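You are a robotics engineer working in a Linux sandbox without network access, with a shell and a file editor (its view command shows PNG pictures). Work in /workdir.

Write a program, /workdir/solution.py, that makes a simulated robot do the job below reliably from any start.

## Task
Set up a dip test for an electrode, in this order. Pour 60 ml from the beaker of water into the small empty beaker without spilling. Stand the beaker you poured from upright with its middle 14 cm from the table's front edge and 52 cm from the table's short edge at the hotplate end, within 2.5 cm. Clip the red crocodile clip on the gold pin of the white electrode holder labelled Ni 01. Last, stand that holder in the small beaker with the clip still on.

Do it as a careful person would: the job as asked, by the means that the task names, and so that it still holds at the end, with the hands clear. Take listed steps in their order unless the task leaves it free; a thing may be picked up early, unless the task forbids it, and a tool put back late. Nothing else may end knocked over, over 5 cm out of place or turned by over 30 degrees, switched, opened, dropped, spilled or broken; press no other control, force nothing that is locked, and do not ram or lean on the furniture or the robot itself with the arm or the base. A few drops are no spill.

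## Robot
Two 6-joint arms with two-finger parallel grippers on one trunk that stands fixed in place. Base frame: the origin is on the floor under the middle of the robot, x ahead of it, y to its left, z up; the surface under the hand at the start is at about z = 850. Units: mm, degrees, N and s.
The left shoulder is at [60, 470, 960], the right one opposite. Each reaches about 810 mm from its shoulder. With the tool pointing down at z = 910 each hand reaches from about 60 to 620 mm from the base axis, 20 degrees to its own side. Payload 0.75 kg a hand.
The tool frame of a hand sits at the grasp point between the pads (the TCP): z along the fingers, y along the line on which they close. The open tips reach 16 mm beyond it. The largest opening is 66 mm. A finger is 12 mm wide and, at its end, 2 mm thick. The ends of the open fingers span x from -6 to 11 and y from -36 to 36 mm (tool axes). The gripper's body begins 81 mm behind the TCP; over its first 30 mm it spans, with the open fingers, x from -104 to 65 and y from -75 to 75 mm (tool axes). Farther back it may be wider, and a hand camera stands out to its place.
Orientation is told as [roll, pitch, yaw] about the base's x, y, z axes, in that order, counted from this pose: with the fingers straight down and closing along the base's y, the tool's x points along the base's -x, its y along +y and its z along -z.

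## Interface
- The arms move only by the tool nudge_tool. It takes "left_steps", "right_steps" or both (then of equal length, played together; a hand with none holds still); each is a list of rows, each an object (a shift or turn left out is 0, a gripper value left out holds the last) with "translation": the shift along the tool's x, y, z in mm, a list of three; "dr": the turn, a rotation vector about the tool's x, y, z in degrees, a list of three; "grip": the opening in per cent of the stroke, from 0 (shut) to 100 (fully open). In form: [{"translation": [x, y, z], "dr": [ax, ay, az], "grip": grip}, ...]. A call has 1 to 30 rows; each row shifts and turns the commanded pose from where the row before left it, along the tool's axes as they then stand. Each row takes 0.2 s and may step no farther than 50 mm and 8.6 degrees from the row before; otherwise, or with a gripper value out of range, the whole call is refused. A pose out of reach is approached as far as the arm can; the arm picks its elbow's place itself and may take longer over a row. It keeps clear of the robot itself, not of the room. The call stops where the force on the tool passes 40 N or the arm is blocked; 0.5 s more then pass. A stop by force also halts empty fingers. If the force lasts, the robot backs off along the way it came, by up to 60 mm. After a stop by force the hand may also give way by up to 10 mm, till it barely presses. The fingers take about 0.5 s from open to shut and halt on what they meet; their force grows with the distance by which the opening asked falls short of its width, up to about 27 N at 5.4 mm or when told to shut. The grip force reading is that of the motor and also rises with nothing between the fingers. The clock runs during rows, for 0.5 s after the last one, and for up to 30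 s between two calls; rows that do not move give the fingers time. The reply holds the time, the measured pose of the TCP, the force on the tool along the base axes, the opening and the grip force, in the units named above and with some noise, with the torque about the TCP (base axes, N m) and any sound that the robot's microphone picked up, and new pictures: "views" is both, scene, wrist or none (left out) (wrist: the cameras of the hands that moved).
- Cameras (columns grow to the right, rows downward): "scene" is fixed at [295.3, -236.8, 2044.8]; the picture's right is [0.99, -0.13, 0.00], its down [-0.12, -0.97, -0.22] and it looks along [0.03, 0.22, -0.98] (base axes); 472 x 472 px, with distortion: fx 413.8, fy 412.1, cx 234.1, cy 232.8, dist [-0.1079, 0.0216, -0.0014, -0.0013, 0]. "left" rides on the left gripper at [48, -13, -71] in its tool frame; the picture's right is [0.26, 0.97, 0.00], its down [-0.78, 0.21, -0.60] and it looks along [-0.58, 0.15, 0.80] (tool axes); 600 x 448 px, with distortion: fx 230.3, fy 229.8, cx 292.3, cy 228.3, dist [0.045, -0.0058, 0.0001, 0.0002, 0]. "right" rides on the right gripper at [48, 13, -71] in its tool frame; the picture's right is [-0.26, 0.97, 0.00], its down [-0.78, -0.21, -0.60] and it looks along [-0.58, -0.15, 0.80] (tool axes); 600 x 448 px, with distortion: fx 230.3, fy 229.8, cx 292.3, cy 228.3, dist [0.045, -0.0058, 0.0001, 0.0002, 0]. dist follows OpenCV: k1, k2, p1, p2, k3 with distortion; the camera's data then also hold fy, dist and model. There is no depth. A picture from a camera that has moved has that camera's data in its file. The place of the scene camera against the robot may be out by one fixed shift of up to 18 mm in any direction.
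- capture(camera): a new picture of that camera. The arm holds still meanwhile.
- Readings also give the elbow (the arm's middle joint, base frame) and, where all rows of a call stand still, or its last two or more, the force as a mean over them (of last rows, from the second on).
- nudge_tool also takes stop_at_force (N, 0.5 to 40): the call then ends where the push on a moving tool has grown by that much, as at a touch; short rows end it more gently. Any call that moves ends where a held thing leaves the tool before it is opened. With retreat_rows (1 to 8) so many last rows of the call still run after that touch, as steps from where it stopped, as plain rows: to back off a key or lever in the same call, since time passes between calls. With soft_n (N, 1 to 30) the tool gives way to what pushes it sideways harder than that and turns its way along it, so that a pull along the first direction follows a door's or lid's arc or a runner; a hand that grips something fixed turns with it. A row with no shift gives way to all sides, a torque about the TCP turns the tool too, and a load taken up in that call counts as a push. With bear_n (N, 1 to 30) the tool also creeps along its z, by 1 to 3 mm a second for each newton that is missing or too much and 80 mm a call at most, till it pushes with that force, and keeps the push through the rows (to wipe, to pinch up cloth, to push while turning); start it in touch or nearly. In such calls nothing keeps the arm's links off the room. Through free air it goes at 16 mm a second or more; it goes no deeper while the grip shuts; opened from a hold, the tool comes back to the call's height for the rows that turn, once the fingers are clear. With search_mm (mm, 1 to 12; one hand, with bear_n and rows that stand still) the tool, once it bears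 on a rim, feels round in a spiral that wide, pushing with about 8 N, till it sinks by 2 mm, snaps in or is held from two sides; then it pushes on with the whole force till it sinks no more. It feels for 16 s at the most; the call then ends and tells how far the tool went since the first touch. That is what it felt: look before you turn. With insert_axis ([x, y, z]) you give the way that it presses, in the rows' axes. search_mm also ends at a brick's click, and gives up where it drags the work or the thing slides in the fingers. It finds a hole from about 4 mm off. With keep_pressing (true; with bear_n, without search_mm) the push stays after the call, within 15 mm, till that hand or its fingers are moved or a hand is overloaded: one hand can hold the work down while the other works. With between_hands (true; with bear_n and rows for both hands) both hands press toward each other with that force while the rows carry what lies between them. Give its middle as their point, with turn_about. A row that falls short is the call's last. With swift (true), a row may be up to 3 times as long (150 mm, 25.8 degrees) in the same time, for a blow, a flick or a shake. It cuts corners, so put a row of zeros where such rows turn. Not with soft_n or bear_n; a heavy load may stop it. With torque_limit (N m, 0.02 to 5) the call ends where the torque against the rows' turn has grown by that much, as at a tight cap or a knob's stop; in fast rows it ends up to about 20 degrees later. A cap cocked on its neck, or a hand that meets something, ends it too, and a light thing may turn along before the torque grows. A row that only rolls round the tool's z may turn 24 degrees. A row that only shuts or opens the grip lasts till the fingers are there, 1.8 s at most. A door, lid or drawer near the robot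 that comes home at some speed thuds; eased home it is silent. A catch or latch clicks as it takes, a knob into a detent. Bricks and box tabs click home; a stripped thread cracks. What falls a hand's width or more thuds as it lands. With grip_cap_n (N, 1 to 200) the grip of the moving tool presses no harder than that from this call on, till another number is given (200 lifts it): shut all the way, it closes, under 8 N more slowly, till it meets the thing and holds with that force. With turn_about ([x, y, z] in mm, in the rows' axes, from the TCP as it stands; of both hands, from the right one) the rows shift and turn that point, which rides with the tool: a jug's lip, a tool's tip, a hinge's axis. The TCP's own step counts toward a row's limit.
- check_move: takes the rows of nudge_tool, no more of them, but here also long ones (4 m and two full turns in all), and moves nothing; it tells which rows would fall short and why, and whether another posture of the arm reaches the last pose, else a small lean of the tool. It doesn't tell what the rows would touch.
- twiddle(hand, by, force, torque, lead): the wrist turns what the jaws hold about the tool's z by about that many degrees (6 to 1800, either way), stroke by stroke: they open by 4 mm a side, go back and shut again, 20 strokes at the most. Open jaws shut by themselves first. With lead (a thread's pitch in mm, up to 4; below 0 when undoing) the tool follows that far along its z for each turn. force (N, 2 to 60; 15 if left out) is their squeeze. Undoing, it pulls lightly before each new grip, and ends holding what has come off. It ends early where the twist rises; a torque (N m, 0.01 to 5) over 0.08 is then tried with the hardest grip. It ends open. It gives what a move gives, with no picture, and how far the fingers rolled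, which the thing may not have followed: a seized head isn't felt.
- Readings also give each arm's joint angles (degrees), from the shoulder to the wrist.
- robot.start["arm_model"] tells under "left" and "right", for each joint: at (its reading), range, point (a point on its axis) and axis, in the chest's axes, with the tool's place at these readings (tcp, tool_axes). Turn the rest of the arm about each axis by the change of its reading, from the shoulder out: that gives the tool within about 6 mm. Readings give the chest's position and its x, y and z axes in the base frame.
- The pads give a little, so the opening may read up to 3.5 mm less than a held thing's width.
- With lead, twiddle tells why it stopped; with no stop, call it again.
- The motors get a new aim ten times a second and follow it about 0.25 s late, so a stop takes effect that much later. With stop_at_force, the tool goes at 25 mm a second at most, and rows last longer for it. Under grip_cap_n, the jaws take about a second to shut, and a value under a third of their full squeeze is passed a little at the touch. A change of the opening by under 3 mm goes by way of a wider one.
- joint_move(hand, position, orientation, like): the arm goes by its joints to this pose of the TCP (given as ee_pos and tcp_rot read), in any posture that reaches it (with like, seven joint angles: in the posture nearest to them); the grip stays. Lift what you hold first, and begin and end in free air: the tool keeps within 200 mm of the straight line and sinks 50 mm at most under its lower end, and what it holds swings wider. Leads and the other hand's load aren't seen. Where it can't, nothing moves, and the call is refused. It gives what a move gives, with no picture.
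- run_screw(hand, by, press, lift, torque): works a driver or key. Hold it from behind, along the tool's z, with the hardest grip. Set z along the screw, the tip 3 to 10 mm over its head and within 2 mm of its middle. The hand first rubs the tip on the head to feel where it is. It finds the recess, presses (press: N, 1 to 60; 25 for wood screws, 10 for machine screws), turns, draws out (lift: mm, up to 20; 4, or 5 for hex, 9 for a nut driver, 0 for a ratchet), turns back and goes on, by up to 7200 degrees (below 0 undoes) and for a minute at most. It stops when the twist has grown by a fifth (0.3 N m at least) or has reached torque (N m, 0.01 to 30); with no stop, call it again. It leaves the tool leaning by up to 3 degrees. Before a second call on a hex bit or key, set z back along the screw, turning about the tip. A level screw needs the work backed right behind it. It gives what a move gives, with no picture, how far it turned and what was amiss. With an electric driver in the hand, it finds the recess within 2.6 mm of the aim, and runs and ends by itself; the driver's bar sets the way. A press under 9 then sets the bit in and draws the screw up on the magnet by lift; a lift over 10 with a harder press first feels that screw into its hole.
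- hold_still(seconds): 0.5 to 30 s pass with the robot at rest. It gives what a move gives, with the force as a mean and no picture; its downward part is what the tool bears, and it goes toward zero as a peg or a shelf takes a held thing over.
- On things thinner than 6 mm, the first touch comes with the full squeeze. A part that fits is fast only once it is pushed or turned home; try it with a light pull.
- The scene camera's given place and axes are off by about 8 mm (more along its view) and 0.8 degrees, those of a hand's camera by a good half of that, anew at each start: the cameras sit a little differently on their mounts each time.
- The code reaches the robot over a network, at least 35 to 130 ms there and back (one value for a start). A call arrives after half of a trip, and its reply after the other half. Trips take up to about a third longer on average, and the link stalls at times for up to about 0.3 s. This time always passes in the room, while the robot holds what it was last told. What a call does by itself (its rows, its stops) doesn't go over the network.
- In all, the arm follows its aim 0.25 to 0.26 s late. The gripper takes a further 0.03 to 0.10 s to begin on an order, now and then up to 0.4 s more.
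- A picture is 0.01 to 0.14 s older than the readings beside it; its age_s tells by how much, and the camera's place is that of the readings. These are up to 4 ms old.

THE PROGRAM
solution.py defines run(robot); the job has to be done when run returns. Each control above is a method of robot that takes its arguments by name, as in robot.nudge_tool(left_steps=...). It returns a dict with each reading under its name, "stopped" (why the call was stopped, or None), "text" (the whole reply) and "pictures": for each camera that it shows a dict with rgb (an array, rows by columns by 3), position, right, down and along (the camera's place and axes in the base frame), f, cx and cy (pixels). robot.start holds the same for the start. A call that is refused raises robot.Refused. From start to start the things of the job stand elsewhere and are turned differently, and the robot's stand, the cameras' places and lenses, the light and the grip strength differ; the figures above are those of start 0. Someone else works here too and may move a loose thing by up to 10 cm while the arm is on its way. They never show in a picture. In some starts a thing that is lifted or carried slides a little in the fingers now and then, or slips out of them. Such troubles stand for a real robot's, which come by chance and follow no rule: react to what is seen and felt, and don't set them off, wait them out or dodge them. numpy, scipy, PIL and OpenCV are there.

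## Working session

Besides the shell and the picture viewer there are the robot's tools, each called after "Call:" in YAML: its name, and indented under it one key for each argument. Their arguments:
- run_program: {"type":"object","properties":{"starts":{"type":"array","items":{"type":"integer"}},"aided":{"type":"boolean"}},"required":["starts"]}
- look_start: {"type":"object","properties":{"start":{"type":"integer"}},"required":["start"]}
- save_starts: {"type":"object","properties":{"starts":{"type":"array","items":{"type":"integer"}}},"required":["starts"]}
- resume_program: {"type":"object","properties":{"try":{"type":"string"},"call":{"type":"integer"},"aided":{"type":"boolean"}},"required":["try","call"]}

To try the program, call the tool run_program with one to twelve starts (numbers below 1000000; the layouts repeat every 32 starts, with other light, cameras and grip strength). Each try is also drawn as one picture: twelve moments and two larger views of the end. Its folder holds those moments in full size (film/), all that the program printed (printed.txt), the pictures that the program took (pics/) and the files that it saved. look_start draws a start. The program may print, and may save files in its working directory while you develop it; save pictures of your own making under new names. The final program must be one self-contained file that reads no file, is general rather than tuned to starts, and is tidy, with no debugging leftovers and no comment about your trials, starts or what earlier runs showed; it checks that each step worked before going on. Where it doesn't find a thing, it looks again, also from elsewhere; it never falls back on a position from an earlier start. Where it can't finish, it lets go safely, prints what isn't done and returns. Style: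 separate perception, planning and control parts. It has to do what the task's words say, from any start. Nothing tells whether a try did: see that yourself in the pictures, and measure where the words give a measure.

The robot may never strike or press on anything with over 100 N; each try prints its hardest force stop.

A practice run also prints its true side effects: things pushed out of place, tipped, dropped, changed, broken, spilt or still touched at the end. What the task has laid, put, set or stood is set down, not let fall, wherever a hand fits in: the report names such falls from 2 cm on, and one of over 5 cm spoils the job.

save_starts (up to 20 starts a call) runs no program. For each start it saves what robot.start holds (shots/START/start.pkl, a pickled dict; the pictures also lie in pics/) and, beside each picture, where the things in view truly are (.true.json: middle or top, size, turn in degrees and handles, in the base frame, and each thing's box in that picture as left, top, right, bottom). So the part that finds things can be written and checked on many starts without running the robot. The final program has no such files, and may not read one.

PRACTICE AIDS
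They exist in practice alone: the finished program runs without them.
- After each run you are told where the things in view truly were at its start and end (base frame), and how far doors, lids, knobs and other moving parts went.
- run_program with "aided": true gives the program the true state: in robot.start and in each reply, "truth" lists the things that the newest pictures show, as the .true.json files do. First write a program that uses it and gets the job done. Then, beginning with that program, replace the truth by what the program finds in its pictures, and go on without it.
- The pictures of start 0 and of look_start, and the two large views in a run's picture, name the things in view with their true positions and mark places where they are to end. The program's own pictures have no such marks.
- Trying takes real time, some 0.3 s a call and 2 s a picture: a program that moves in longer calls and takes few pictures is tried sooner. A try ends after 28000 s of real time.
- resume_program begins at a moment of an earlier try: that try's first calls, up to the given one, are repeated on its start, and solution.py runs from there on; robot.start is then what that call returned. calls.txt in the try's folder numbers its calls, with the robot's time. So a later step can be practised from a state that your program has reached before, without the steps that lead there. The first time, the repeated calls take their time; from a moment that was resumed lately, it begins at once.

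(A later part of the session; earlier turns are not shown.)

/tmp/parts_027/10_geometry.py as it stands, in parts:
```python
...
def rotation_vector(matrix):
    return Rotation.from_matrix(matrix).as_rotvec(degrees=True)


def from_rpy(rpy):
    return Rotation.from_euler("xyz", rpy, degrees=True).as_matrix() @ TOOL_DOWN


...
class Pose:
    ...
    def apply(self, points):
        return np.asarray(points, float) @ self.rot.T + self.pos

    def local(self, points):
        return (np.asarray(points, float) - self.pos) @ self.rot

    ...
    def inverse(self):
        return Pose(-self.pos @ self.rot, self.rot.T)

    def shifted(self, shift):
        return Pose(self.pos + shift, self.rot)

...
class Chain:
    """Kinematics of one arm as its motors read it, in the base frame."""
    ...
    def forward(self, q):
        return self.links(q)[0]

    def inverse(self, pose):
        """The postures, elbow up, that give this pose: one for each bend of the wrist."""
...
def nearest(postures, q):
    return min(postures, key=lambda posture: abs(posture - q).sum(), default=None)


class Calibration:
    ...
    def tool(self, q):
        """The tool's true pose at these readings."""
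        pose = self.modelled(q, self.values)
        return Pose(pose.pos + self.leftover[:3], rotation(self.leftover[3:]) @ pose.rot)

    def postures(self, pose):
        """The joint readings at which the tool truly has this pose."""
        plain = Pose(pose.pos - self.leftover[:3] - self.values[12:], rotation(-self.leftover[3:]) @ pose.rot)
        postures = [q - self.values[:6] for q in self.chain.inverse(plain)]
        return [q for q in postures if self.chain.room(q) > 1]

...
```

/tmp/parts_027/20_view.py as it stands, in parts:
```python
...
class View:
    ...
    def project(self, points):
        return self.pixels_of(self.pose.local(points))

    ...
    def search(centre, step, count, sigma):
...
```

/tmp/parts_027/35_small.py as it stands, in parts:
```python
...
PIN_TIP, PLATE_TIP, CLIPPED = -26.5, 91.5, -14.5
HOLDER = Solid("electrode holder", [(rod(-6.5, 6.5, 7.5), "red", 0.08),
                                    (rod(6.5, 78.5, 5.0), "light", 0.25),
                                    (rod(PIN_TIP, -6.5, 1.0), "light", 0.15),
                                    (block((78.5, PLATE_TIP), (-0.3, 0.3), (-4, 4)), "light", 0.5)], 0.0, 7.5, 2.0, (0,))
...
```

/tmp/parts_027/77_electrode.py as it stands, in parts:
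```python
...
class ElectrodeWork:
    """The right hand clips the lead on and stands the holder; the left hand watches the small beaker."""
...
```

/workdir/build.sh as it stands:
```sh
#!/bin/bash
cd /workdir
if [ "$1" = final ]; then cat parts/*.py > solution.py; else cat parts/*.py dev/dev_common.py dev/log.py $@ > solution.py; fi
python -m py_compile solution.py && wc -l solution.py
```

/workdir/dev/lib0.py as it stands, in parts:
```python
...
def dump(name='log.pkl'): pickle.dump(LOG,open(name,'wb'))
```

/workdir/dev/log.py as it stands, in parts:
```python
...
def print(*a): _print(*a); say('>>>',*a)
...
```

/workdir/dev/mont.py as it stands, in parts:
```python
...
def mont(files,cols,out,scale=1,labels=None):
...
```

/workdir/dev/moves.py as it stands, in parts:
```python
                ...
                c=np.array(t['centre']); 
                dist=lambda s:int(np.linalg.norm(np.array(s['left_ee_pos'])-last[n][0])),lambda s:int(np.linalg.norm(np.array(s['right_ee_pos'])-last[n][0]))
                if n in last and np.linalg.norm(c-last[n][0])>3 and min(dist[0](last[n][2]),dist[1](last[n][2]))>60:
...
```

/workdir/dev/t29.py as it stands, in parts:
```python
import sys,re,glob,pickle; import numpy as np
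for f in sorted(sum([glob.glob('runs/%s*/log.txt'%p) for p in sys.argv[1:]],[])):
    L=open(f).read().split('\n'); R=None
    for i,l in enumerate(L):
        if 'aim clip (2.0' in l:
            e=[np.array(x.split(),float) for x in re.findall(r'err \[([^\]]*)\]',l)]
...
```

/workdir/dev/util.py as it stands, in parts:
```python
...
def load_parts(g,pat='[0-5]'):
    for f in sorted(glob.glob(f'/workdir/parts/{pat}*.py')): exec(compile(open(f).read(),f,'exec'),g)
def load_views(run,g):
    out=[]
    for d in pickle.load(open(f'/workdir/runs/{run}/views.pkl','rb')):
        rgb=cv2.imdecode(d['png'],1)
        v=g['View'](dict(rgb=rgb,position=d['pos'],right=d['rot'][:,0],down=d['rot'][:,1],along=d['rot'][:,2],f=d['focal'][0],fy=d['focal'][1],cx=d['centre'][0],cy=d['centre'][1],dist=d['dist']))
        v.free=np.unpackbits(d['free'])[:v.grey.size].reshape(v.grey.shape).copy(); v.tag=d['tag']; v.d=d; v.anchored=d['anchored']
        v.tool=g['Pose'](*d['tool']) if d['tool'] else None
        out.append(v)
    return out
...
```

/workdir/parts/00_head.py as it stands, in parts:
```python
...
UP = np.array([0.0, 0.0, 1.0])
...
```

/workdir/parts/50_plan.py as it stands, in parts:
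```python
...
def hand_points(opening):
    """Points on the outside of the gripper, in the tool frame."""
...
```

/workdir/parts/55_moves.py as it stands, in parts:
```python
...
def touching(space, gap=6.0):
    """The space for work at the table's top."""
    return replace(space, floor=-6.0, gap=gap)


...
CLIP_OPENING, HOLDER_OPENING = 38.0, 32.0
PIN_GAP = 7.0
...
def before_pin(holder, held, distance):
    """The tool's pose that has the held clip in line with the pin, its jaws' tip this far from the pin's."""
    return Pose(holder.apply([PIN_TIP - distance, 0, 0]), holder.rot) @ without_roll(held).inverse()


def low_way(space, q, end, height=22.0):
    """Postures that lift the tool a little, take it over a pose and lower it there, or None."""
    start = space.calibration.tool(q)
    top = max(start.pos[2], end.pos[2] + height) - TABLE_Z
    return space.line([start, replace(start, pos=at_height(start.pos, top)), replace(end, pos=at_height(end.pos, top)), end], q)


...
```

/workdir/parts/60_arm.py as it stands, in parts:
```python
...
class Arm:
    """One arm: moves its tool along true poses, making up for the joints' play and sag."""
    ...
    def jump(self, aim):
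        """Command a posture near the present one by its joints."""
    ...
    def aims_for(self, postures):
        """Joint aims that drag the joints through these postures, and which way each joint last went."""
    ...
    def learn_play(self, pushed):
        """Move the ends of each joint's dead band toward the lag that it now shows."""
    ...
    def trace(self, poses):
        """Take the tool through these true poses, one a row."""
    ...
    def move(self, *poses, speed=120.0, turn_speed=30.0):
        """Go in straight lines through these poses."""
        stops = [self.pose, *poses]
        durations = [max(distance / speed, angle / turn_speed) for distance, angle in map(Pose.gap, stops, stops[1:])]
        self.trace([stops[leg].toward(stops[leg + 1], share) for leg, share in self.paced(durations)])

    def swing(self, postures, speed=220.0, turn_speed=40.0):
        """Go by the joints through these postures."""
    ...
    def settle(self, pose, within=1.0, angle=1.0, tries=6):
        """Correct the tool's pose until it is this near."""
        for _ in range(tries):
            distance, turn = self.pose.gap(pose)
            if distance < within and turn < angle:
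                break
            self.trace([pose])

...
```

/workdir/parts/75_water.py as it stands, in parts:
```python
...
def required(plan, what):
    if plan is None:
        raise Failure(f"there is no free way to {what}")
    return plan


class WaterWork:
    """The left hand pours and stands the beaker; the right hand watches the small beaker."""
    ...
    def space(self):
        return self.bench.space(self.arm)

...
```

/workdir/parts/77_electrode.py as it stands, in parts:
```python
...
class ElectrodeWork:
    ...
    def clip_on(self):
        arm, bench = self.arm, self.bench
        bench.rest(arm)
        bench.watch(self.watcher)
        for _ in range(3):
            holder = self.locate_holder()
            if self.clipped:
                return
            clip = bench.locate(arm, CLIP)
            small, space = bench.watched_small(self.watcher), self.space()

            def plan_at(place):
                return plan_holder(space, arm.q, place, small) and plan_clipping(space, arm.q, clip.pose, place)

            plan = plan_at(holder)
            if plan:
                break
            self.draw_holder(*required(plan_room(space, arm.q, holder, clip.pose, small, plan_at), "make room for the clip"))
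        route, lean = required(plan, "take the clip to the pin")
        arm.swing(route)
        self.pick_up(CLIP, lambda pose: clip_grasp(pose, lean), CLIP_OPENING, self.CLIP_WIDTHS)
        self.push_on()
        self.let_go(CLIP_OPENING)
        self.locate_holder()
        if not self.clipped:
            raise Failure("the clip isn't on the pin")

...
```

```bash
cd /workdir && cat dev/sv.py dev/rd.py; cat parts/25_fit.py
```

```text
# sv.py run cols scale [x0 y0 x1 y1] -- patterns
import sys,re; sys.path.insert(0,'/workdir/dev')
from util import *; from mont import mont
load_parts(globals())
a=sys.argv[1:]; k=a.index('--'); V=load_views(a[0],globals())
if len(a)==k+1: print([(i,v.tag) for i,v in enumerate(V)]); sys.exit()
sel=[(i,v) for i,v in enumerate(V) if any(re.fullmatch(p,v.tag) or p==str(i) for p in a[k+1:])]
b=list(map(int,a[3:k])) or [0,0,999,999]
mont([v.rgb[b[1]:b[3],b[0]:b[2],::-1].copy() for i,v in sel],int(a[1]),'/workdir/view/a.png',float(a[2]),[f'{i} {v.tag}' for i,v in sel])
import pickle,sys,numpy as np
R=pickle.load(open(f'/workdir/runs/{sys.argv[1]}/rec.pkl','rb')); side=sys.argv[4] if len(sys.argv)>4 else 'left'
for i in range(int(sys.argv[2]),min(len(R),int(sys.argv[3]))):
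    k,d=R[i]; t=[x for x in d.get('truth') or [] if x['name']=='rinse beaker']
    print(i,k,d.get('t'),d.get(side+'_ee_pos'),d.get(side+'_tcp_rot'),d.get(side+'_wrist_force'),d.get(side+'_grip_width'),d.get(side+'_grasp_force'),t and (t[0]['centre'],t[0]['tilt'],t[0]['yaw']))


# ---- fitting outlines

@dataclass
class Line:
    """Points along a thing's edge, the way it runs there, and how it shows in a picture."""

    points: np.ndarray
    along: np.ndarray
    channel: str
    contrast: float


def closed_line(points, channel, contrast):
    along = np.roll(points, -1, 0) - np.roll(points, 1, 0)
    return Line(points, along / np.linalg.norm(along, axis=1, keepdims=True), channel, contrast)


def straight_line(start, end, count, channel, contrast):
    shares = (np.arange(count)[:, None] + 0.5) / count
    return Line(start + shares * (end - start), np.tile(unit(end - start), (count, 1)), channel, contrast)


def line_match(view, line, places, turns, sigma):
    """For each pose and each point of the line, how clearly the picture has an edge along it, and if it is seen."""
    turns = view.pose.rot.T @ turns
    local = line.points @ turns.transpose(0, 2, 1) + view.pose.local(places)[:, None]
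    along = line.along @ turns.transpose(0, 2, 1)
    x, y = np.moveaxis(along[..., :2] * local[..., 2:] - local[..., :2] * along[..., 2:], -1, 0)
    pixels = view.pixels_of(local)
    xx, xy, yy = np.moveaxis(pick(view.edges(line.channel, sigma), pixels), -1, 0)
    lengthwise = np.maximum(xx * x * x + 2 * xy * x * y + yy * y * y, 0) / (x * x + y * y + 1e-9)
    lengthwise, crosswise = np.sqrt(lengthwise), np.sqrt(np.maximum(xx + yy - lengthwise, 0))
    seen = pick(view.free, pixels, cv2.INTER_NEAREST, cv2.BORDER_CONSTANT)
    return seen * (crosswise - lengthwise) / (crosswise + lengthwise + line.contrast), seen


def outline_scores(views, shape, pose, places, turns, blur=0.0):
    """How well a shape fits the pictures at each of some poses near the given one, and how much of it is seen."""
    matches, seen = [], []
    for view in views:
        pixels_per_mm = view.focal[0] / norm(view.pose.pos - pose.pos)
        sigma = max(0.5, 2.0 ** round(math.log2(0.6 * blur * pixels_per_mm + 0.01)))
        for line in shape.lines(pose.local(view.pose.pos)):
            match, visible = line_match(view, line, places, turns, sigma)
            matches.append(match)
            seen.append(visible)
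    return np.hstack(matches).mean(1), np.hstack(seen).mean(1)


def fit_outline(views, shape, pose, freedoms, reach, frame=None):
    """The pose near the given one at which a shape fits the pictures best, and how well its seen part does.

    Each freedom is a shift and a turn in the frame, of about 1 mm at the outline; reach is how many are tried."""
    count = {1: 12, 2: 8, 3: 5, 4: 3}[len(freedoms)]
    step = reach / count
    while True:
        about = frame or pose
        motions = step * (np.indices([2 * count + 1] * len(freedoms)).reshape(len(freedoms), -1).T - count) @ freedoms
        turns = Rotation.from_rotvec(motions[:, 3:] @ about.rot.T, degrees=True).as_matrix()
        places = about.apply(motions[:, :3]) + turns @ (pose.pos - about.pos)
        scores, seen = outline_scores(views, shape, pose, places, turns @ pose.rot, step)
        best = np.argmax(scores)
        pose = Pose(places[best], turns[best] @ pose.rot)
        if step < 0.15:
            return pose, float(scores[best] / max(seen[best], 0.4))
        count = min(count, 3)
        step /= 2


SLIDING, SHIFTING = np.eye(6)[:2], np.eye(6)[:3]


def score_at(views, shape, pose):
    """How well the seen part of a shape fits the pictures at just this pose."""
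    scores, seen = outline_scores(views, shape, pose, pose.pos[None], pose.rot[None])
    return float(scores[0] / max(seen[0], 0.4))


def hold_seen(views, shape, tool, held, turn, reach):
    """A pinched thing's pose in the hand, and how well it fits: the known pose, unless one near it fits clearly better.

    For each mm that it may slide, it may turn by this angle about the line on which the fingers close."""
    _, known = fit_outline(views, shape, tool @ held, SHIFTING, 1.5, tool)
    pose, score = fit_outline(views, shape, tool @ held, np.diag([1, 0.5, 1, 0, turn, 0])[[0, 1, 2, 4]], reach, tool)
    return (tool.inverse() @ pose, score) if score > known + 0.03 else (held, known)
```

```bash
cd /workdir && cat > dev/t30.py <<'E'
import sys,re; sys.path.insert(0,'/workdir/dev')
from util import *; from mont import mont
load_parts(globals())
ims=[];names=[]
for a in sys.argv[1:]:
    run,idx=a.split(':'); V=load_views(run,globals())
    for i in map(int,idx.split(',')):
        v=V[i]; tool=Pose(*v.d['tool']); clip=tool@Pose(*v.d['held'])
        c=v.project(clip.apply([[3,0,0]]))[0].astype(int)
        K=5; x0,y0=max(0,c[0]-40),max(0,c[1]-65)
        im=cv2.resize(v.rgb[y0:y0+120,x0:x0+80,::-1],None,fx=K,fy=K,interpolation=cv2.INTER_CUBIC)
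        im=(255*(im/255.)**.7).astype(np.uint8)
        for p in clip.apply([[x,0,0] for x in range(-16,34,4)]):
            u=(v.project(p[None])[0]-[x0,y0]+.5)*K-.5; cv2.circle(im,tuple(np.round(u).astype(int)),1,(0,255,0),-1)
        ims.append(im); names.append(f'{run[-3:]} {i}')
mont(ims,4,'/workdir/view/a.png',1,names)
E
python dev/t30.py 027_start152:74,86,89,104 027_start109:72,75 027_start116:51 027_start96:65
```

```text
(no output)
```

View /workdir/view/a.png

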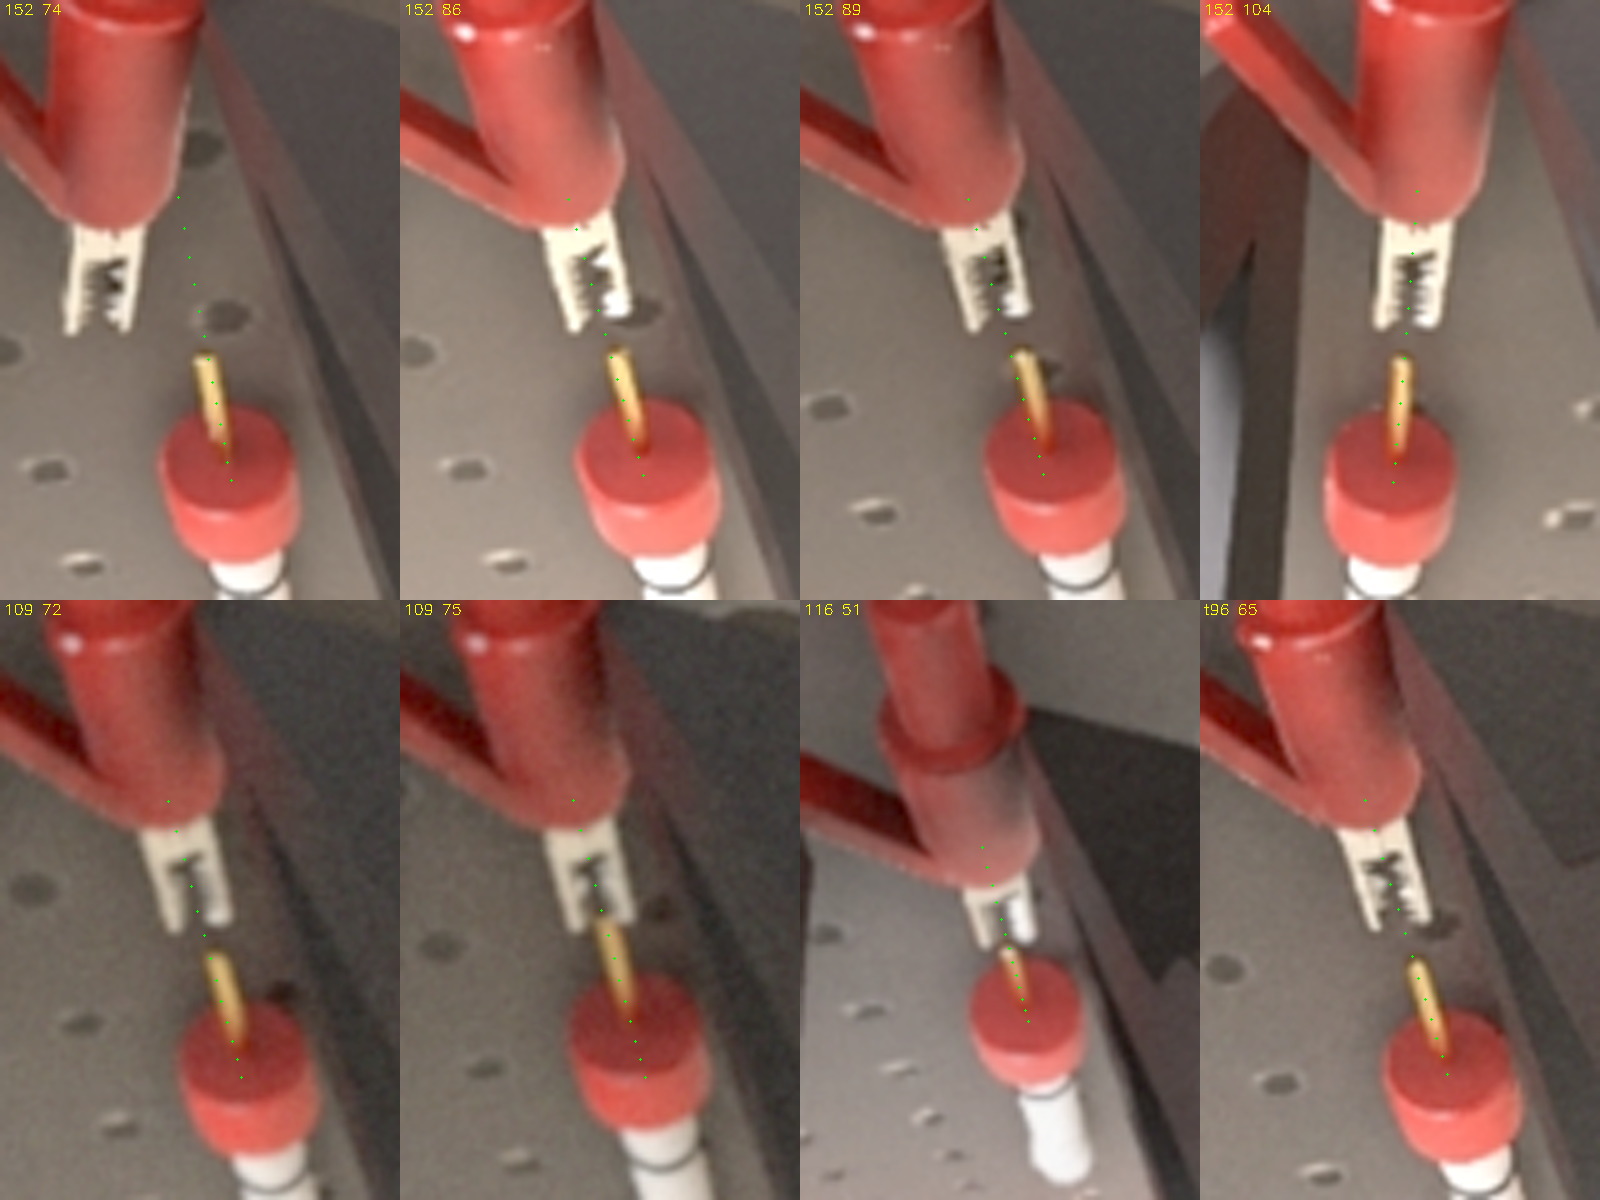

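```bash
cd /workdir && cat > dev/t31.py <<'E'
import sys,re,glob,pickle; sys.path.insert(0,'/workdir/dev')
from util import *
load_parts(globals())
np.set_printoptions(precision=1,suppress=True,linewidth=200,sign=' ')
for f in sorted(sum([glob.glob('runs/%s*/log.txt'%p) for p in sys.argv[1:]],[])):
    L=open(f).read().split('\n'); run=f.split('/')[1]
    if not any('aim clip' in l for l in L): continue
    R=pickle.load(open(f.replace('log.txt','rec.pkl'),'rb')); V=pickle.load(open(f.replace('log.txt','views.pkl'),'rb'))
    for i,l in enumerate(L):
        if 'aim clip (2.0' in l:
            ok='snap' in L[i+1]; v=V[int(re.search(r'v(\d+)',l).group(1))]
            n=int(l[1:l.index(']')]); n2=int(L[i+1][1:L[i+1].index(']')])
            def pose(d): return Pose(np.array(d['right_ee_pos']),from_rpy(d['right_tcp_rot']))
            p0=pose(R[n-1][1]); tool=Pose(*v['tool']); held=Pose(*v['held']); c0=tool@held
            out=[]
            for k in range(n+1,n2+1):
                if R[k][0]=='capture': break
                c=tool@p0.inverse()@pose(R[k][1])@held; out.append(c0.local(c.pos))
            out=np.array(out); j=np.argmax(out[:,0]>6)
            print(run[-3:],'OK  ' if ok else 'MISS',len(out),*out[max(j-1,0):j+3])
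E
python dev/t31.py 027
```

```text
100 OK   11 [-0.5  0.1  0.3] [12.3 -0.1 -2.4] [18.8 -0.5 -0.3]
102 OK   6 [ 1.1 -0.3  0.2] [13.2  2.1 -0.6] [21.2 -0.8  1. ]
109 MISS 13 [ 1.2  0.1  0.5] [12.9  2.  -2.9] [20.8  1.7 -2. ] [23.2  2.3 -0.8]
109 OK   4 [-2.6 -0.3 -0.2] [10.6 -0.2 -0.3] [ 18.7   1.6   0.5]
112 OK   11 [ 1.1 -1.7  0.6] [13.3 -1.4  0.3] [20.5 -1.2  0.6]
116 OK   11 [-0.1 -1.5 -0.7] [12.6 -0.3 -0.3] [21.3 -1.4 -0.5]
127 OK   5 [-0.4 -0.4 -2.1] [12.9  0.1 -2.5] [18.9  0.  -2.3]
143 OK   11 [-0.5  1.3 -0.3] [13.9 -0.4 -0.2] [19.9 -0.7 -1. ]
151 OK   11 [-0.9 -0.4  0. ] [ 10.5   0.2   0.1] [ 18.4   1.    0.1]
152 MISS 13 [-0.6 -0.4  0. ] [11.3 -1.3 -1.1] [20.1  0.4 -0.7] [22.5 -0.5 -1.2]
152 MISS 13 [ 0.8 -0.4 -0.2] [13.3  0.9 -1.3] [19.5  0.4 -0.9] [22.5  0.1 -1.1]
152 MISS 5 [ 0.9 -0.2  0.4] [14.  -1.5 -1.1] [21.3 -0.3 -1.8] [24.  -1.5 -0.8]
152 OK   8 [-0.1 -0.1  0.1] [ 14.    0.2   0.1] [19.4 -1.  -0.8]
t96 OK   6 [-0.  -0.2  1. ] [13.  -0.1  0.2] [ 19.7   0.4   0.2]
t97 OK   3 [ 0.7  0.2  0.5] [13.3 -0.1  0. ] [ 21.    0.5   0.4]
```

```bash
cd /workdir && cat > dev/e17.py <<'E'
class Done(BaseException): pass
DATA=[]
_send=Arm.send
def send(self,commands,grip=None):
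    _send(self,commands,grip)
    DATA.append((self.side,self.reply['t'],len(commands),nearest(self.chain.inverse(self.command),self.q),self.q.copy(),self.play.copy()))
Arm.send=send
def push_on(self):
    arm=self.arm
    low = replace(touching(self.space()), hand=hand_points(CLIP_OPENING - 8))
    holder=self.bench.things[HOLDER].pose.shifted(np.array([0,-22.,0]))
    ready = before_pin(holder, arm.held, PIN_GAP + 4)
    arm.swing(required(low_way(low, arm.q, ready.shifted(8 * UP), 14.0), "take the clip to the pin"), speed=60, turn_speed=25)
    at=lambda d:before_pin(holder,arm.held,-d)
    def err(): return holder.local((arm.pose@arm.held).pos)-[PIN_TIP,0,0]
    def show(name,E): _print(name,' '.join('%.0f:%.1f,%.1f'%tuple(e) for e in E))
    for rep in range(3):
        arm.move(at(-7),speed=25); arm.settle(at(-7),.5,.7,8); E=[err()]
        for d in (2,13): arm.move(at(d),speed=8); E.append(err())
        show('A',E)
        for step in (2.5,4):
            arm.move(at(-16),speed=25); E=[err()]
            for d in np.arange(-16+step,9,step): arm.trace([at(d)]); E.append(err())
            show('B%g'%step,E)
        arm.move(at(-16),speed=25); E=[err()]
        for d in np.arange(-12,9,4): arm.move(at(d),speed=6); E.append(err())
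        show('C',E)
    pickle.dump(DATA,open('data.pkl','wb'))
    raise Done
ElectrodeWork.push_on=push_on
WaterWork.pour=WaterWork.stand=lambda self:None
_run2=run
def run(robot):
    try: _run2(robot)
    except Done: pass
E
./build.sh dev/e17.py
```

```text
2382 solution.py
```

Call:
run_program:
  starts: [152,109]
  aided: true

```text
start 152: the program ran to its end; ended at 210 s after 147 calls; force stops 0; side effects: red clip is still touched; picture: runs/032_start152/film.png
truly, at the start (base frame, mm): rinse beaker middle [490.0, 202.0, 892.0], turned 154.0 degrees; small beaker middle [382.0, 81.0, 886.0], turned -167.0 degrees; optical table front edge top [375.0, 80.0, 850.0], turned -90.0 degrees; red crocodile clip middle [521.0, -171.0, 855.0], turned 0.0 degrees; electrode holder middle [441.0, -90.0, 856.0], turned -90.0 degrees
truly, at the end (base frame, mm): rinse beaker middle [490.0, 202.0, 892.0], turned 154.0 degrees; small beaker middle [382.0, 81.0, 886.0], turned -167.0 degrees; optical table front edge top [375.0, 80.0, 850.0], turned -90.0 degrees; red crocodile clip middle [358.0, -120.0, 861.0], turned -104.0 degrees; electrode holder middle [441.0, -90.0, 856.0], turned -90.0 degrees; red lead middle [534.0, -325.0, 853.0]; paper strip middle [698.0, -18.0, 850.0], its own corners [[669.0, 254.0, 850.0], [668.0, -291.0, 850.0], [726.0, -291.0, 850.0], [727.0, 254.0, 850.0]], 100% lying open; webcam middle [739.0, -348.0, 909.0], turned -90.0 degrees
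truly, parts that move: heat knob turns from 0 (shut) to 280 (open) degrees: 0 at the start, 0 to 0 on the way, 0 at the end; stirring speed knob turns from 0 (shut) to 280 (open) degrees: 0 at the start, 0 to 0 on the way, 0 at the end
A -7:-0.2,-0.3 1:-0.1,-2.3 13:-0.9,-1.2
B2.5 -16:-0.3,-3.8 -14:-0.7,-1.1 -12:-0.9,-0.4 -8:0.5,2.4 -6:0.5,0.4 -3:1.3,0.8 -1:0.8,0.1 2:0.6,-0.2 4:0.5,-1.0 5:-0.2,-0.9
B4 -14:1.9,-0.2 -12:0.4,0.2 -9:-0.9,0.1 -4:-1.6,0.7 0:-0.5,-0.4 4:-0.0,0.1 7:-0.7,0.3
C -15:1.2,0.0 -12:-0.2,0.5 -8:-0.1,0.3 -3:0.8,-0.6 -0:0.5,0.3 5:-0.4,-0.1 8:-0.5,-1.0
A -7:-0.2,-0.4 1:-1.3,0.2 13:0.0,0.8
B2.5 -16:2.1,2.0 -14:0.7,1.8 -12:1.3,1.0 -8:-0.7,0.4 -6:-0.2,-0.7 -2:-0.9,-0.2 -1:-0.5,0.1 2:0.0,0.2 3:0.0,-0.9 6:0.6,-0.6
B4 -15:-0.3,0.6 -11:-0.3,0.3 -8:0.2,-1.0 -3:-0.2,0.5 -0:0.5,-0.2 4:-0.1,0.1 7:0.3,0.5
C -17:-0.2,0.7 -10:0.1,0.3 -8:0.2,-0.2 -3:-0.4,0.0 -0:-0.2,0.7 2:-0.2,-0.1 8:0.2,-0.7
A -7:0.5,0.5 2:0.7,0.7 13:0.3,-0.0
B2.5 -15:-0.1,0.2 -14:0.6,0.8 -11:-0.6,0.2 -8:0.5,0.9 -6:0.1,0.1 -3:0.3,0.8 -0:0.3,0.2 1:1.0,0.4 4:-0.4,-0.2 7:0.4,0.0
B4 -15:0.7,1.8 -11:-1.2,-0.3 -7:-1.0,-0.5 -4:-0.6,-0.3 0:0.9,-0.6 2:-0.5,-0.5 8:1.2,1.5
C -15:2.2,1.0 -11:0.6,-0.0 -7:-0.2,0.2 -3:-0.2,0.6 -1:-0.4,0.7 3:0.3,-0.5 9:-0.2,-0.2
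calls 147 views 20

start 109: the program ran to its end; ended at 261 s after 183 calls; force stops 0; side effects: red clip is still touched; picture: runs/032_start109/film.png
truly, at the start (base frame, mm): rinse beaker middle [464.0, 191.0, 892.0], turned 83.0 degrees; small beaker middle [410.0, -20.0, 886.0], turned -15.0 degrees; optical table front edge top [375.0, 80.0, 850.0], turned -90.0 degrees; red crocodile clip middle [521.0, -171.0, 855.0], turned 0.0 degrees; electrode holder middle [441.0, -90.0, 856.0], turned -90.0 degrees
truly, at the end (base frame, mm): rinse beaker middle [464.0, 191.0, 892.0], turned 83.0 degrees; small beaker middle [410.0, -20.0, 886.0], turned -15.0 degrees; optical table front edge top [375.0, 80.0, 850.0], turned -90.0 degrees; red crocodile clip middle [370.0, -164.0, 860.0], turned -104.0 degrees; electrode holder middle [452.0, -127.0, 857.0], turned 101.0 degrees; red lead middle [544.0, -339.0, 852.0]; paper strip middle [698.0, -18.0, 850.0], its own corners [[669.0, 254.0, 850.0], [668.0, -291.0, 850.0], [726.0, -291.0, 850.0], [727.0, 254.0, 850.0]], 100% lying open; webcam middle [739.0, -348.0, 909.0], turned -90.0 degrees
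truly, parts that move: heat knob turns from 0 (shut) to 280 (open) degrees: 0 at the start, 0 to 0 on the way, 0 at the end; stirring speed knob turns from 0 (shut) to 280 (open) degrees: 0 at the start, 0 to 0 on the way, 0 at the end
A -8:0.6,1.0 1:0.5,-0.6 14:0.4,-0.2
B2.5 -15:-0.2,1.3 -13:1.5,0.3 -10:-0.4,-0.5 -8:-0.2,-0.4 -8:0.2,-0.5 -3:0.7,0.8 -0:0.2,0.7 2:-0.8,0.5 4:0.8,0.5 7:0.3,0.1
B4 -16:1.7,0.5 -12:-0.2,-0.8 -7:0.6,-0.4 -4:0.4,-0.4 0:-0.5,0.6 4:-0.6,-0.2 9:-0.2,-0.4
C -14:1.0,2.2 -12:0.8,-0.2 -8:1.2,0.4 -5:0.4,0.7 -0:-1.6,-0.2 5:0.7,0.3 7:0.2,-0.5
A -7:0.4,0.3 3:-0.8,0.0 13:-0.5,0.0
B2.5 -15:-0.5,2.4 -13:-0.6,1.4 -11:-0.2,0.1 -9:0.1,-0.5 -6:-0.1,0.6 -3:-0.5,-0.2 -1:0.7,-0.5 2:-0.6,-0.2 4:-0.4,0.3 6:0.3,0.9
B4 -15:0.4,1.1 -10:0.1,1.5 -8:0.1,-0.0 -3:-0.2,0.1 1:0.2,-0.2 5:0.3,0.1 8:-0.7,-0.5
C -16:0.4,0.5 -12:0.5,-0.3 -8:0.1,-0.5 -4:0.2,0.4 -1:-0.4,-0.5 4:0.8,0.1 7:0.3,-0.2
A -7:-0.4,-0.1 2:-0.8,-0.2 13:-0.3,0.5
B2.5 -16:-0.0,-0.0 -13:0.2,0.1 -11:0.3,-0.7 -8:0.9,-0.7 -6:-0.3,-0.2 -3:-0.6,-0.2 -1:-1.0,0.1 2:0.3,-0.1 4:0.4,0.8 7:-0.4,0.6
B4 -16:0.5,-0.1 -13:1.6,0.2 -8:0.9,0.4 -4:-0.7,0.6 -0:-0.6,0.5 6:0.1,0.3 7:0.9,-0.1
C -16:0.6,0.3 -12:-0.2,-0.9 -8:-0.7,-0.6 -4:0.3,-0.3 -1:-1.1,-0.5 6:1.1,0.6 8:0.1,0.9
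calls 183 views 31
```

```bash
cd /workdir && cat > /tmp/a.py <<'E'
import pickle,numpy as np
np.set_printoptions(precision=3,suppress=True,linewidth=200,sign=' ',floatmode='fixed')
D=pickle.load(open('runs/032_start152/data.pkl','rb'))
D=D[-27:]
for a,b in zip(D,D[1:]):
    print(b[2],'daim',b[3]-a[3],'dq',b[4]-a[4],'lag',b[4]-b[3])
E
python /tmp/a.py
```

```text
8 daim [-0.939  0.912 -1.438 -0.000  0.604 -1.368] dq [-0.874  0.933 -1.491 -0.016  0.437 -0.926] lag [ 0.164  0.205  0.731  0.072  0.003  0.280]
9 daim [-1.151  1.144 -1.771  0.202  0.489 -1.337] dq [-1.136  1.157 -1.691  0.019  0.363 -1.303] lag [ 0.180  0.217  0.810 -0.111 -0.123  0.314]
8 daim [ 3.291 -5.008  5.492 -0.615 -1.432  3.761] dq [ 2.955 -2.959  4.642 -0.355 -1.249  3.363] lag [-0.156  2.267 -0.039  0.150  0.060 -0.084]
1 daim [-0.557  2.277 -1.158  0.347  0.000 -0.702] dq [-0.141  0.078 -0.214  0.093 -0.075 -0.326] lag [ 0.259  0.067  0.904 -0.105 -0.015  0.292]
1 daim [-0.320  0.315 -0.433 -0.000  0.325 -0.315] dq [-0.360  0.166 -0.139 -0.039 -0.016 -0.401] lag [ 0.219 -0.082  1.199 -0.145 -0.357  0.206]
1 daim [-0.272  0.358 -0.664  0.096  0.242 -0.264] dq [-0.283  0.326 -0.631  0.033  0.077 -0.353] lag [ 0.209 -0.114  1.232 -0.207 -0.521  0.116]
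1 daim [-0.263  0.321 -0.447  0.099  0.262 -0.000] dq [-0.306  0.482 -0.690  0.223  0.568 -0.074] lag [ 0.165  0.047  0.990 -0.082 -0.214  0.042]
1 daim [-0.240  0.208 -0.305 -0.000 -0.000 -0.531] dq [-0.297  0.214 -0.462  0.087  0.127 -0.283] lag [ 0.108  0.054  0.832  0.005 -0.088  0.290]
1 daim [-0.221  0.229 -0.278 -0.000  0.000 -0.350] dq [-0.233  0.304 -0.356  0.011  0.045 -0.235] lag [ 0.096  0.128  0.753  0.016 -0.043  0.406]
1 daim [-0.234  0.207 -0.307 -0.000 -0.000 -0.379] dq [-0.143  0.275 -0.500 -0.004  0.268 -0.671] lag [ 0.187  0.197  0.560  0.012  0.225  0.114]
1 daim [-0.291  0.200 -0.266 -0.000  0.000 -0.000] dq [-0.323  0.119 -0.076  0.047 -0.022 -0.134] lag [ 0.155  0.116  0.750  0.059  0.203 -0.020]
1 daim [-0.256  0.272 -0.439 -0.000  0.000 -0.478] dq [-0.239  0.296 -0.480 -0.026 -0.033 -0.255] lag [ 0.172  0.141  0.710  0.032  0.170  0.203]
6 daim [ 2.667 -4.400  4.132 -0.488 -0.791  2.993] dq [ 2.180 -2.418  3.428  0.075 -0.883  2.359] lag [-0.315  2.122  0.005  0.595  0.078 -0.431]
1 daim [-0.738  2.510 -1.131 -0.257 -0.000 -0.000] dq [-0.352  0.522 -0.285 -0.657 -0.106  0.266] lag [ 0.071  0.134  0.851  0.196 -0.028 -0.166]
1 daim [-0.381  0.397 -0.693  0.451  0.621 -1.090] dq [-0.452  0.572 -0.972  0.346  0.681 -0.803] lag [-0.000  0.309  0.573  0.091  0.032  0.121]
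1 daim [-0.364  0.315 -0.531 -0.000 -0.194 -0.527] dq [-0.285  0.223 -0.363  0.007 -0.014 -0.717] lag [ 0.079  0.217  0.740  0.098  0.212 -0.069]
1 daim [-0.428  0.410 -0.679  0.129  0.000 -0.402] dq [-0.385  0.608 -0.892  0.053  0.047 -0.537] lag [ 0.123  0.415  0.527  0.022  0.259 -0.205]
1 daim [-0.441  0.315 -0.569  0.099  0.602 -0.365] dq [-0.321  0.016 -0.027  0.040 -0.062 -0.036] lag [ 0.242  0.115  1.069 -0.037 -0.405  0.124]
1 daim [-0.482  0.519 -1.031  0.108  0.341 -0.576] dq [-0.390  0.449 -1.087  0.024  0.296 -0.294] lag [ 0.334  0.044  1.013 -0.121 -0.450  0.407]
7 daim [ 2.920 -4.403  4.464 -0.604 -1.540  2.979] dq [ 2.448 -2.181  3.527 -0.275 -1.056  2.375] lag [-0.138  2.267  0.077  0.208  0.034 -0.197]
5 daim [-0.912  2.449 -1.187  0.387  0.572 -0.787] dq [-0.622  0.501 -0.622  0.203  0.382 -0.561] lag [ 0.153  0.318  0.642  0.024 -0.156  0.029]
4 daim [-0.378  0.304 -0.500 -0.000 -0.000 -0.416] dq [-0.424  0.273 -0.474  0.013  0.219 -0.444] lag [ 0.107  0.288  0.668  0.037  0.063  0.002]
4 daim [-0.375  0.371 -0.562 -0.000 -0.000 -0.380] dq [-0.422  0.282 -0.496  0.030 -0.009 -0.371] lag [ 0.059  0.199  0.734  0.067  0.054  0.011]
4 daim [-0.371  0.436 -0.644 -0.000  0.558 -0.505] dq [-0.279  0.162 -0.263 -0.001 -0.052 -0.290] lag [ 0.151 -0.076  1.115  0.066 -0.555  0.227]
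6 daim [-0.436  0.656 -0.961 -0.000  0.346 -0.475] dq [-0.338  0.694 -0.881  0.025  0.316 -0.381] lag [ 0.249 -0.038  1.195  0.092 -0.585  0.321]
6 daim [-0.469  0.430 -0.748  0.228  0.245 -0.634] dq [-0.733  0.711 -1.287  0.392  0.850 -1.120] lag [-0.016  0.243  0.656  0.255  0.019 -0.165]
```

```bash
cd /workdir && cat > /tmp/a.py <<'E'
import sys,pickle; sys.path.insert(0,'/workdir/dev')
from util import *
load_parts(globals())
np.set_printoptions(precision=2,suppress=True,linewidth=200,sign=' ',floatmode='fixed')
R=pickle.load(open('runs/032_start152/rec.pkl','rb'))
ch=Chain(R[0][1],'right')
for k,d in R[-12:]:
    q=np.array(d['right_joint angles'])[ch.used]; p=ch.forward(q); r=Pose(np.array(d['right_ee_pos']),from_rpy(d['right_tcp_rot']))
    print(d['left_ee_pos'],d['left_tcp_rot'],d['left_joint angles'],'|',d['right_tcp_rot'],r.pos-p.pos,rotation_vector(r.rot@p.rot.T))
E
python /tmp/a.py
```

```text
[383.6, 159.7, 1055.0] [-1.7, -33.7, -85.0] [31.9, 3.7, 0.0, 93.0, 30.2, 66.2, -61.8] | [-1.4, -10.0, 3.3] [ 0.49  0.04  0.35] [ 0.09 -0.06 -0.04]
[383.6, 159.7, 1055.0] [-1.7, -33.7, -85.0] [31.9, 3.7, 0.0, 93.0, 30.2, 66.2, -61.8] | [-1.4, -10.1, 3.7] [ 0.24 -0.04 -0.02] [ 0.07 -0.05 -0.13]
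[383.6, 159.7, 1055.0] [-1.7, -33.7, -85.0] [31.9, 3.7, 0.0, 93.0, 30.2, 66.2, -61.8] | [-1.3, -10.2, 3.8] [ 0.15 -0.22 -0.11] [-0.03 -0.05 -0.05]
[383.6, 159.7, 1055.0] [-1.7, -33.7, -85.0] [31.9, 3.7, 0.0, 93.0, 30.2, 66.2, -61.8] | [-1.2, -10.2, 3.5] [ 0.38  0.03 -0.11] [ 0.07 -0.04 -0.04]
[383.6, 159.7, 1055.0] [-1.7, -33.7, -85.0] [31.9, 3.7, 0.0, 93.0, 30.2, 66.2, -61.8] | [-1.0, -10.4, 3.3] [ 0.09 -0.17  0.22] [ 0.01  0.02 -0.06]
[383.6, 159.7, 1054.9] [-1.7, -33.7, -85.0] [31.9, 3.7, 0.0, 93.0, 30.2, 66.2, -61.8] | [-0.9, -10.4, 3.7] [-0.05 -0.03 -0.03] [-0.01 -0.07  0.06]
[383.6, 159.7, 1054.9] [-1.7, -33.7, -85.0] [31.9, 3.7, 0.0, 93.0, 30.2, 66.2, -61.8] | [-1.1, -10.1, 3.5] [-0.06  0.17  0.03] [ 0.09  0.00 -0.05]
[383.6, 159.7, 1054.9] [-1.7, -33.7, -85.0] [31.9, 3.7, 0.0, 93.0, 30.2, 66.2, -61.8] | [-1.2, -10.1, 3.5] [ 0.21 -0.23  0.15] [ 0.02 -0.06  0.01]
[383.6, 159.7, 1054.9] [-1.7, -33.7, -85.0] [31.9, 3.7, 0.0, 93.0, 30.2, 66.2, -61.8] | [-1.1, -10.2, 3.4] [-0.52 -0.06  0.25] [-0.05  0.01  0.02]
[383.6, 159.7, 1054.9] [-1.7, -33.7, -85.0] [31.9, 3.7, 0.0, 93.0, 30.2, 66.2, -61.8] | [-1.0, -10.3, 3.4] [ 0.42  0.23  0.08] [ 0.11 -0.08 -0.04]
[383.6, 159.7, 1054.9] [-1.7, -33.7, -85.0] [31.9, 3.7, 0.0, 93.0, 30.2, 66.2, -61.8] | [-1.2, -10.2, 3.4] [-0.30  0.17  0.01] [-0.02  0.02 -0.04]
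[383.6, 159.7, 1054.9] [-1.7, -33.7, -85.0] [31.9, 3.7, 0.0, 93.0, 30.2, 66.2, -61.8] | [-1.4, -9.8, 3.5] [-0.03  0.05 -0.13] [ 0.02 -0.01 -0.03]
```

```bash
cd /workdir && python - <<'E'
s=open('dev/e17.py').read()
i=s.index('    for rep in range(3):'); j=s.index("    pickle.dump(DATA")
s=s[:i]+'''    def jtrace(pose):
        aims,pushed=arm.aims_for([nearest(arm.calibration.postures(pose),arm.q)]); arm.jump(aims[0]); arm.learn_play(pushed)
        DATA.append((arm.side,arm.reply['t'],0,arm.aim.copy(),arm.q.copy(),arm.play.copy()))
    for rep in range(3):
        arm.move(at(-16),speed=25); E=[err()]
        for d in np.arange(-13,9,3): jtrace(at(d)); E.append(err())
        show('J',E)
    arm.move(at(-16),speed=25); E=[err()]
    for d in np.arange(-12,1,4):
        arm.trace([at(d)]); E.append(err())
        for k in range(3): arm.send([arm.command]); E.append(err())
    show('Z',E)
'''+s[j:]
open('dev/e17.py','w').write(s)
E
./build.sh dev/e17.py
```

```text
2383 solution.py
```

Call:
run_program:
  starts: [152]
  aided: true

```text
start 152: the program ran to its end; ended at 136 s after 99 calls; force stops 0; side effects: red clip is still touched; picture: runs/033_start152/film.png
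truly, at the start (base frame, mm): rinse beaker middle [490.0, 202.0, 892.0], turned 154.0 degrees; small beaker middle [382.0, 81.0, 886.0], turned -167.0 degrees; optical table front edge top [375.0, 80.0, 850.0], turned -90.0 degrees; red crocodile clip middle [521.0, -171.0, 855.0], turned 0.0 degrees; electrode holder middle [441.0, -90.0, 856.0], turned -90.0 degrees
truly, at the end (base frame, mm): rinse beaker middle [490.0, 202.0, 892.0], turned 154.0 degrees; small beaker middle [382.0, 81.0, 886.0], turned -167.0 degrees; optical table front edge top [375.0, 80.0, 850.0], turned -90.0 degrees; red crocodile clip middle [351.0, -121.0, 861.0], turned -107.0 degrees; electrode holder middle [441.0, -90.0, 856.0], turned -90.0 degrees; red lead middle [534.0, -325.0, 853.0]; paper strip middle [698.0, -18.0, 850.0], its own corners [[669.0, 254.0, 850.0], [668.0, -291.0, 850.0], [726.0, -291.0, 850.0], [727.0, 254.0, 850.0]], 100% lying open; webcam middle [739.0, -348.0, 909.0], turned -90.0 degrees
truly, parts that move: heat knob turns from 0 (shut) to 280 (open) degrees: 0 at the start, 0 to 0 on the way, 0 at the end; stirring speed knob turns from 0 (shut) to 280 (open) degrees: 0 at the start, 0 to 0 on the way, 0 at the end
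J -17:0.5,0.3 -13:-1.8,-0.4 -11:-2.1,-0.5 -6:0.3,0.5 -3:-0.0,0.7 -2:1.0,-0.2 2:-0.0,0.2 4:0.5,-0.4 8:-0.1,0.1
J -15:1.9,2.0 -13:-0.3,0.6 -9:-0.3,0.0 -7:0.4,-0.1 -4:-0.2,-0.4 -1:0.3,-0.0 1:-0.7,-0.5 5:0.2,-0.2 9:-0.7,0.4
J -17:0.5,1.0 -14:1.0,0.6 -11:1.3,-0.3 -6:-0.1,0.0 -4:0.4,-0.9 -1:-0.0,0.5 1:0.4,-0.2 5:-0.2,0.0 8:0.1,0.4
Z -16:-0.6,0.5 -11:1.3,1.1 -10:1.4,1.1 -10:1.5,1.2 -10:1.6,1.2 -8:-0.1,0.1 -8:-1.1,-0.4 -8:-1.0,-0.3 -8:-0.9,-0.2 -4:-0.8,-1.0 -3:-0.2,-0.6 -3:0.1,-0.4 -3:0.1,-0.4 0:1.0,0.1 1:1.0,-0.1 1:1.2,-0.0 1:1.3,-0.0
calls 99 views 20
```

```bash
cd /workdir && cat > /tmp/a.py <<'E'
import pickle,numpy as np
np.set_printoptions(precision=2,suppress=True,linewidth=200,sign=' ',floatmode='fixed')
D=pickle.load(open('runs/033_start152/data.pkl','rb'))
D=D[-35:]
for a,b in zip(D,D[1:]):
    print(b[2],'%.1f'%(b[1]-a[1]),'daim',b[3]-a[3],'lag',b[4]-b[3])
E
python /tmp/a.py
```

```text
0 0.9 daim [-0.77  2.56 -1.28  0.00  0.77 -0.95] lag [ 0.24  0.14  0.85 -0.00 -0.16  0.17]
0 0.9 daim [-0.32  0.32 -0.45  0.56  0.00 -0.28] lag [ 0.06  0.19  0.80 -0.05 -0.11  0.14]
0 0.9 daim [-0.23  0.29 -0.43 -0.45  0.00 -0.31] lag [ 0.07  0.30  0.62  0.36  0.16 -0.27]
0 0.8 daim [-0.27  0.24 -0.37 -0.06  0.00  0.00] lag [ 0.08  0.23  0.85  0.14 -0.10 -0.26]
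0 0.8 daim [-0.30  0.31 -0.55  0.50  0.48 -0.48] lag [ 0.12  0.30  0.64 -0.07 -0.02  0.15]
0 0.9 daim [-0.32  0.27 -0.42  0.00  0.00 -0.45] lag [ 0.17  0.23  0.83 -0.07  0.09  0.40]
0 0.8 daim [-0.34  0.33 -0.56  0.00  0.00 -0.63] lag [ 0.09  0.27  0.75  0.09  0.10 -0.00]
0 0.8 daim [-0.28  0.30 -0.49 -0.26  0.35  0.00] lag [-0.09  0.21  0.76  0.35 -0.13 -0.40]
7 2.1 daim [ 2.81 -4.58  4.66 -0.39 -1.49  3.05] lag [-0.02  2.24  0.04  0.12  0.27 -0.16]
0 0.8 daim [-0.50  2.46 -1.25  0.40  0.00 -0.45] lag [ 0.15  0.03  1.01 -0.07  0.03 -0.04]
0 0.9 daim [-0.39  0.40 -0.59  0.00  0.64 -0.40] lag [ 0.26  0.11  1.02 -0.10 -0.49  0.27]
0 0.8 daim [-0.41  0.31 -0.54  0.00  0.43 -0.65] lag [-0.03  0.21  0.76  0.24 -0.30 -0.13]
0 0.9 daim [-0.21  0.26 -0.38 -0.19  0.00  0.00] lag [ 0.07  0.33  0.76  0.27 -0.31 -0.15]
0 0.8 daim [-0.31  0.23 -0.44  0.00  0.22 -0.55] lag [ 0.06  0.19  0.78  0.32 -0.25  0.00]
0 0.9 daim [-0.31  0.34 -0.48  0.00  0.00 -0.35] lag [ 0.14  0.28  0.71  0.31 -0.09  0.10]
0 0.8 daim [-0.35  0.28 -0.46  0.00  0.00 -0.39] lag [ 0.04  0.33  0.60  0.35  0.10 -0.08]
0 0.9 daim [-0.28  0.28 -0.43  0.00  0.00  0.00] lag [ 0.21  0.18  0.82  0.12 -0.02 -0.17]
7 2.0 daim [ 2.69 -4.47  4.54  0.00 -1.03  2.58] lag [-0.18  2.33 -0.14  0.03  0.30 -0.16]
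1 0.9 daim [-0.67  2.48 -1.36  0.00 -0.03 -0.51] lag [ 0.08  0.33  0.40  0.10  0.22 -0.14]
1 0.9 daim [ 0.00  0.00  0.00  0.00  0.00  0.00] lag [ 0.06  0.36  0.35  0.10  0.23 -0.15]
1 0.8 daim [ 0.00  0.00  0.00  0.00  0.00  0.00] lag [ 0.06  0.37  0.31  0.10  0.26 -0.16]
1 0.8 daim [ 0.00  0.00  0.00  0.00  0.00  0.00] lag [ 0.06  0.35  0.35  0.08  0.15 -0.14]
1 0.8 daim [-0.39  0.35 -0.46 -0.00  0.68 -0.40] lag [ 0.13  0.25  0.61  0.09 -0.28 -0.06]
1 0.9 daim [ 0.00  0.00  0.00  0.00  0.00  0.00] lag [ 0.03  0.44  0.33  0.18  0.25 -0.33]
1 0.8 daim [ 0.00  0.00  0.00  0.00  0.00  0.00] lag [ 0.01  0.46  0.27  0.18  0.29 -0.27]
1 0.8 daim [ 0.00  0.00  0.00  0.00  0.00  0.00] lag [-0.00  0.47  0.24  0.23  0.27 -0.31]
1 0.8 daim [-0.43  0.42 -0.66 -0.00 -0.33 -0.48] lag [ 0.06  0.48  0.39  0.18  0.57 -0.16]
1 0.9 daim [ 0.00  0.00  0.00  0.00  0.00  0.00] lag [ 0.03  0.58  0.17  0.19  0.64 -0.24]
1 0.8 daim [ 0.00  0.00  0.00  0.00  0.00  0.00] lag [ 0.01  0.57  0.14  0.24  0.61 -0.27]
1 0.8 daim [ 0.00  0.00  0.00  0.00  0.00  0.00] lag [ 0.00  0.60  0.10  0.24  0.61 -0.28]
1 0.9 daim [-0.39  0.30 -0.55 -0.00 -0.10 -0.45] lag [ 0.24  0.38  0.54 -0.01  0.19  0.24]
1 0.8 daim [ 0.00  0.00  0.00  0.00  0.00  0.00] lag [ 0.16  0.40  0.56  0.03  0.06  0.17]
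1 0.8 daim [ 0.00  0.00  0.00  0.00  0.00  0.00] lag [ 0.18  0.41  0.53 -0.03  0.05  0.21]
1 0.8 daim [ 0.00  0.00  0.00  0.00  0.00  0.00] lag [ 0.17  0.44  0.49 -0.03  0.05  0.20]
```

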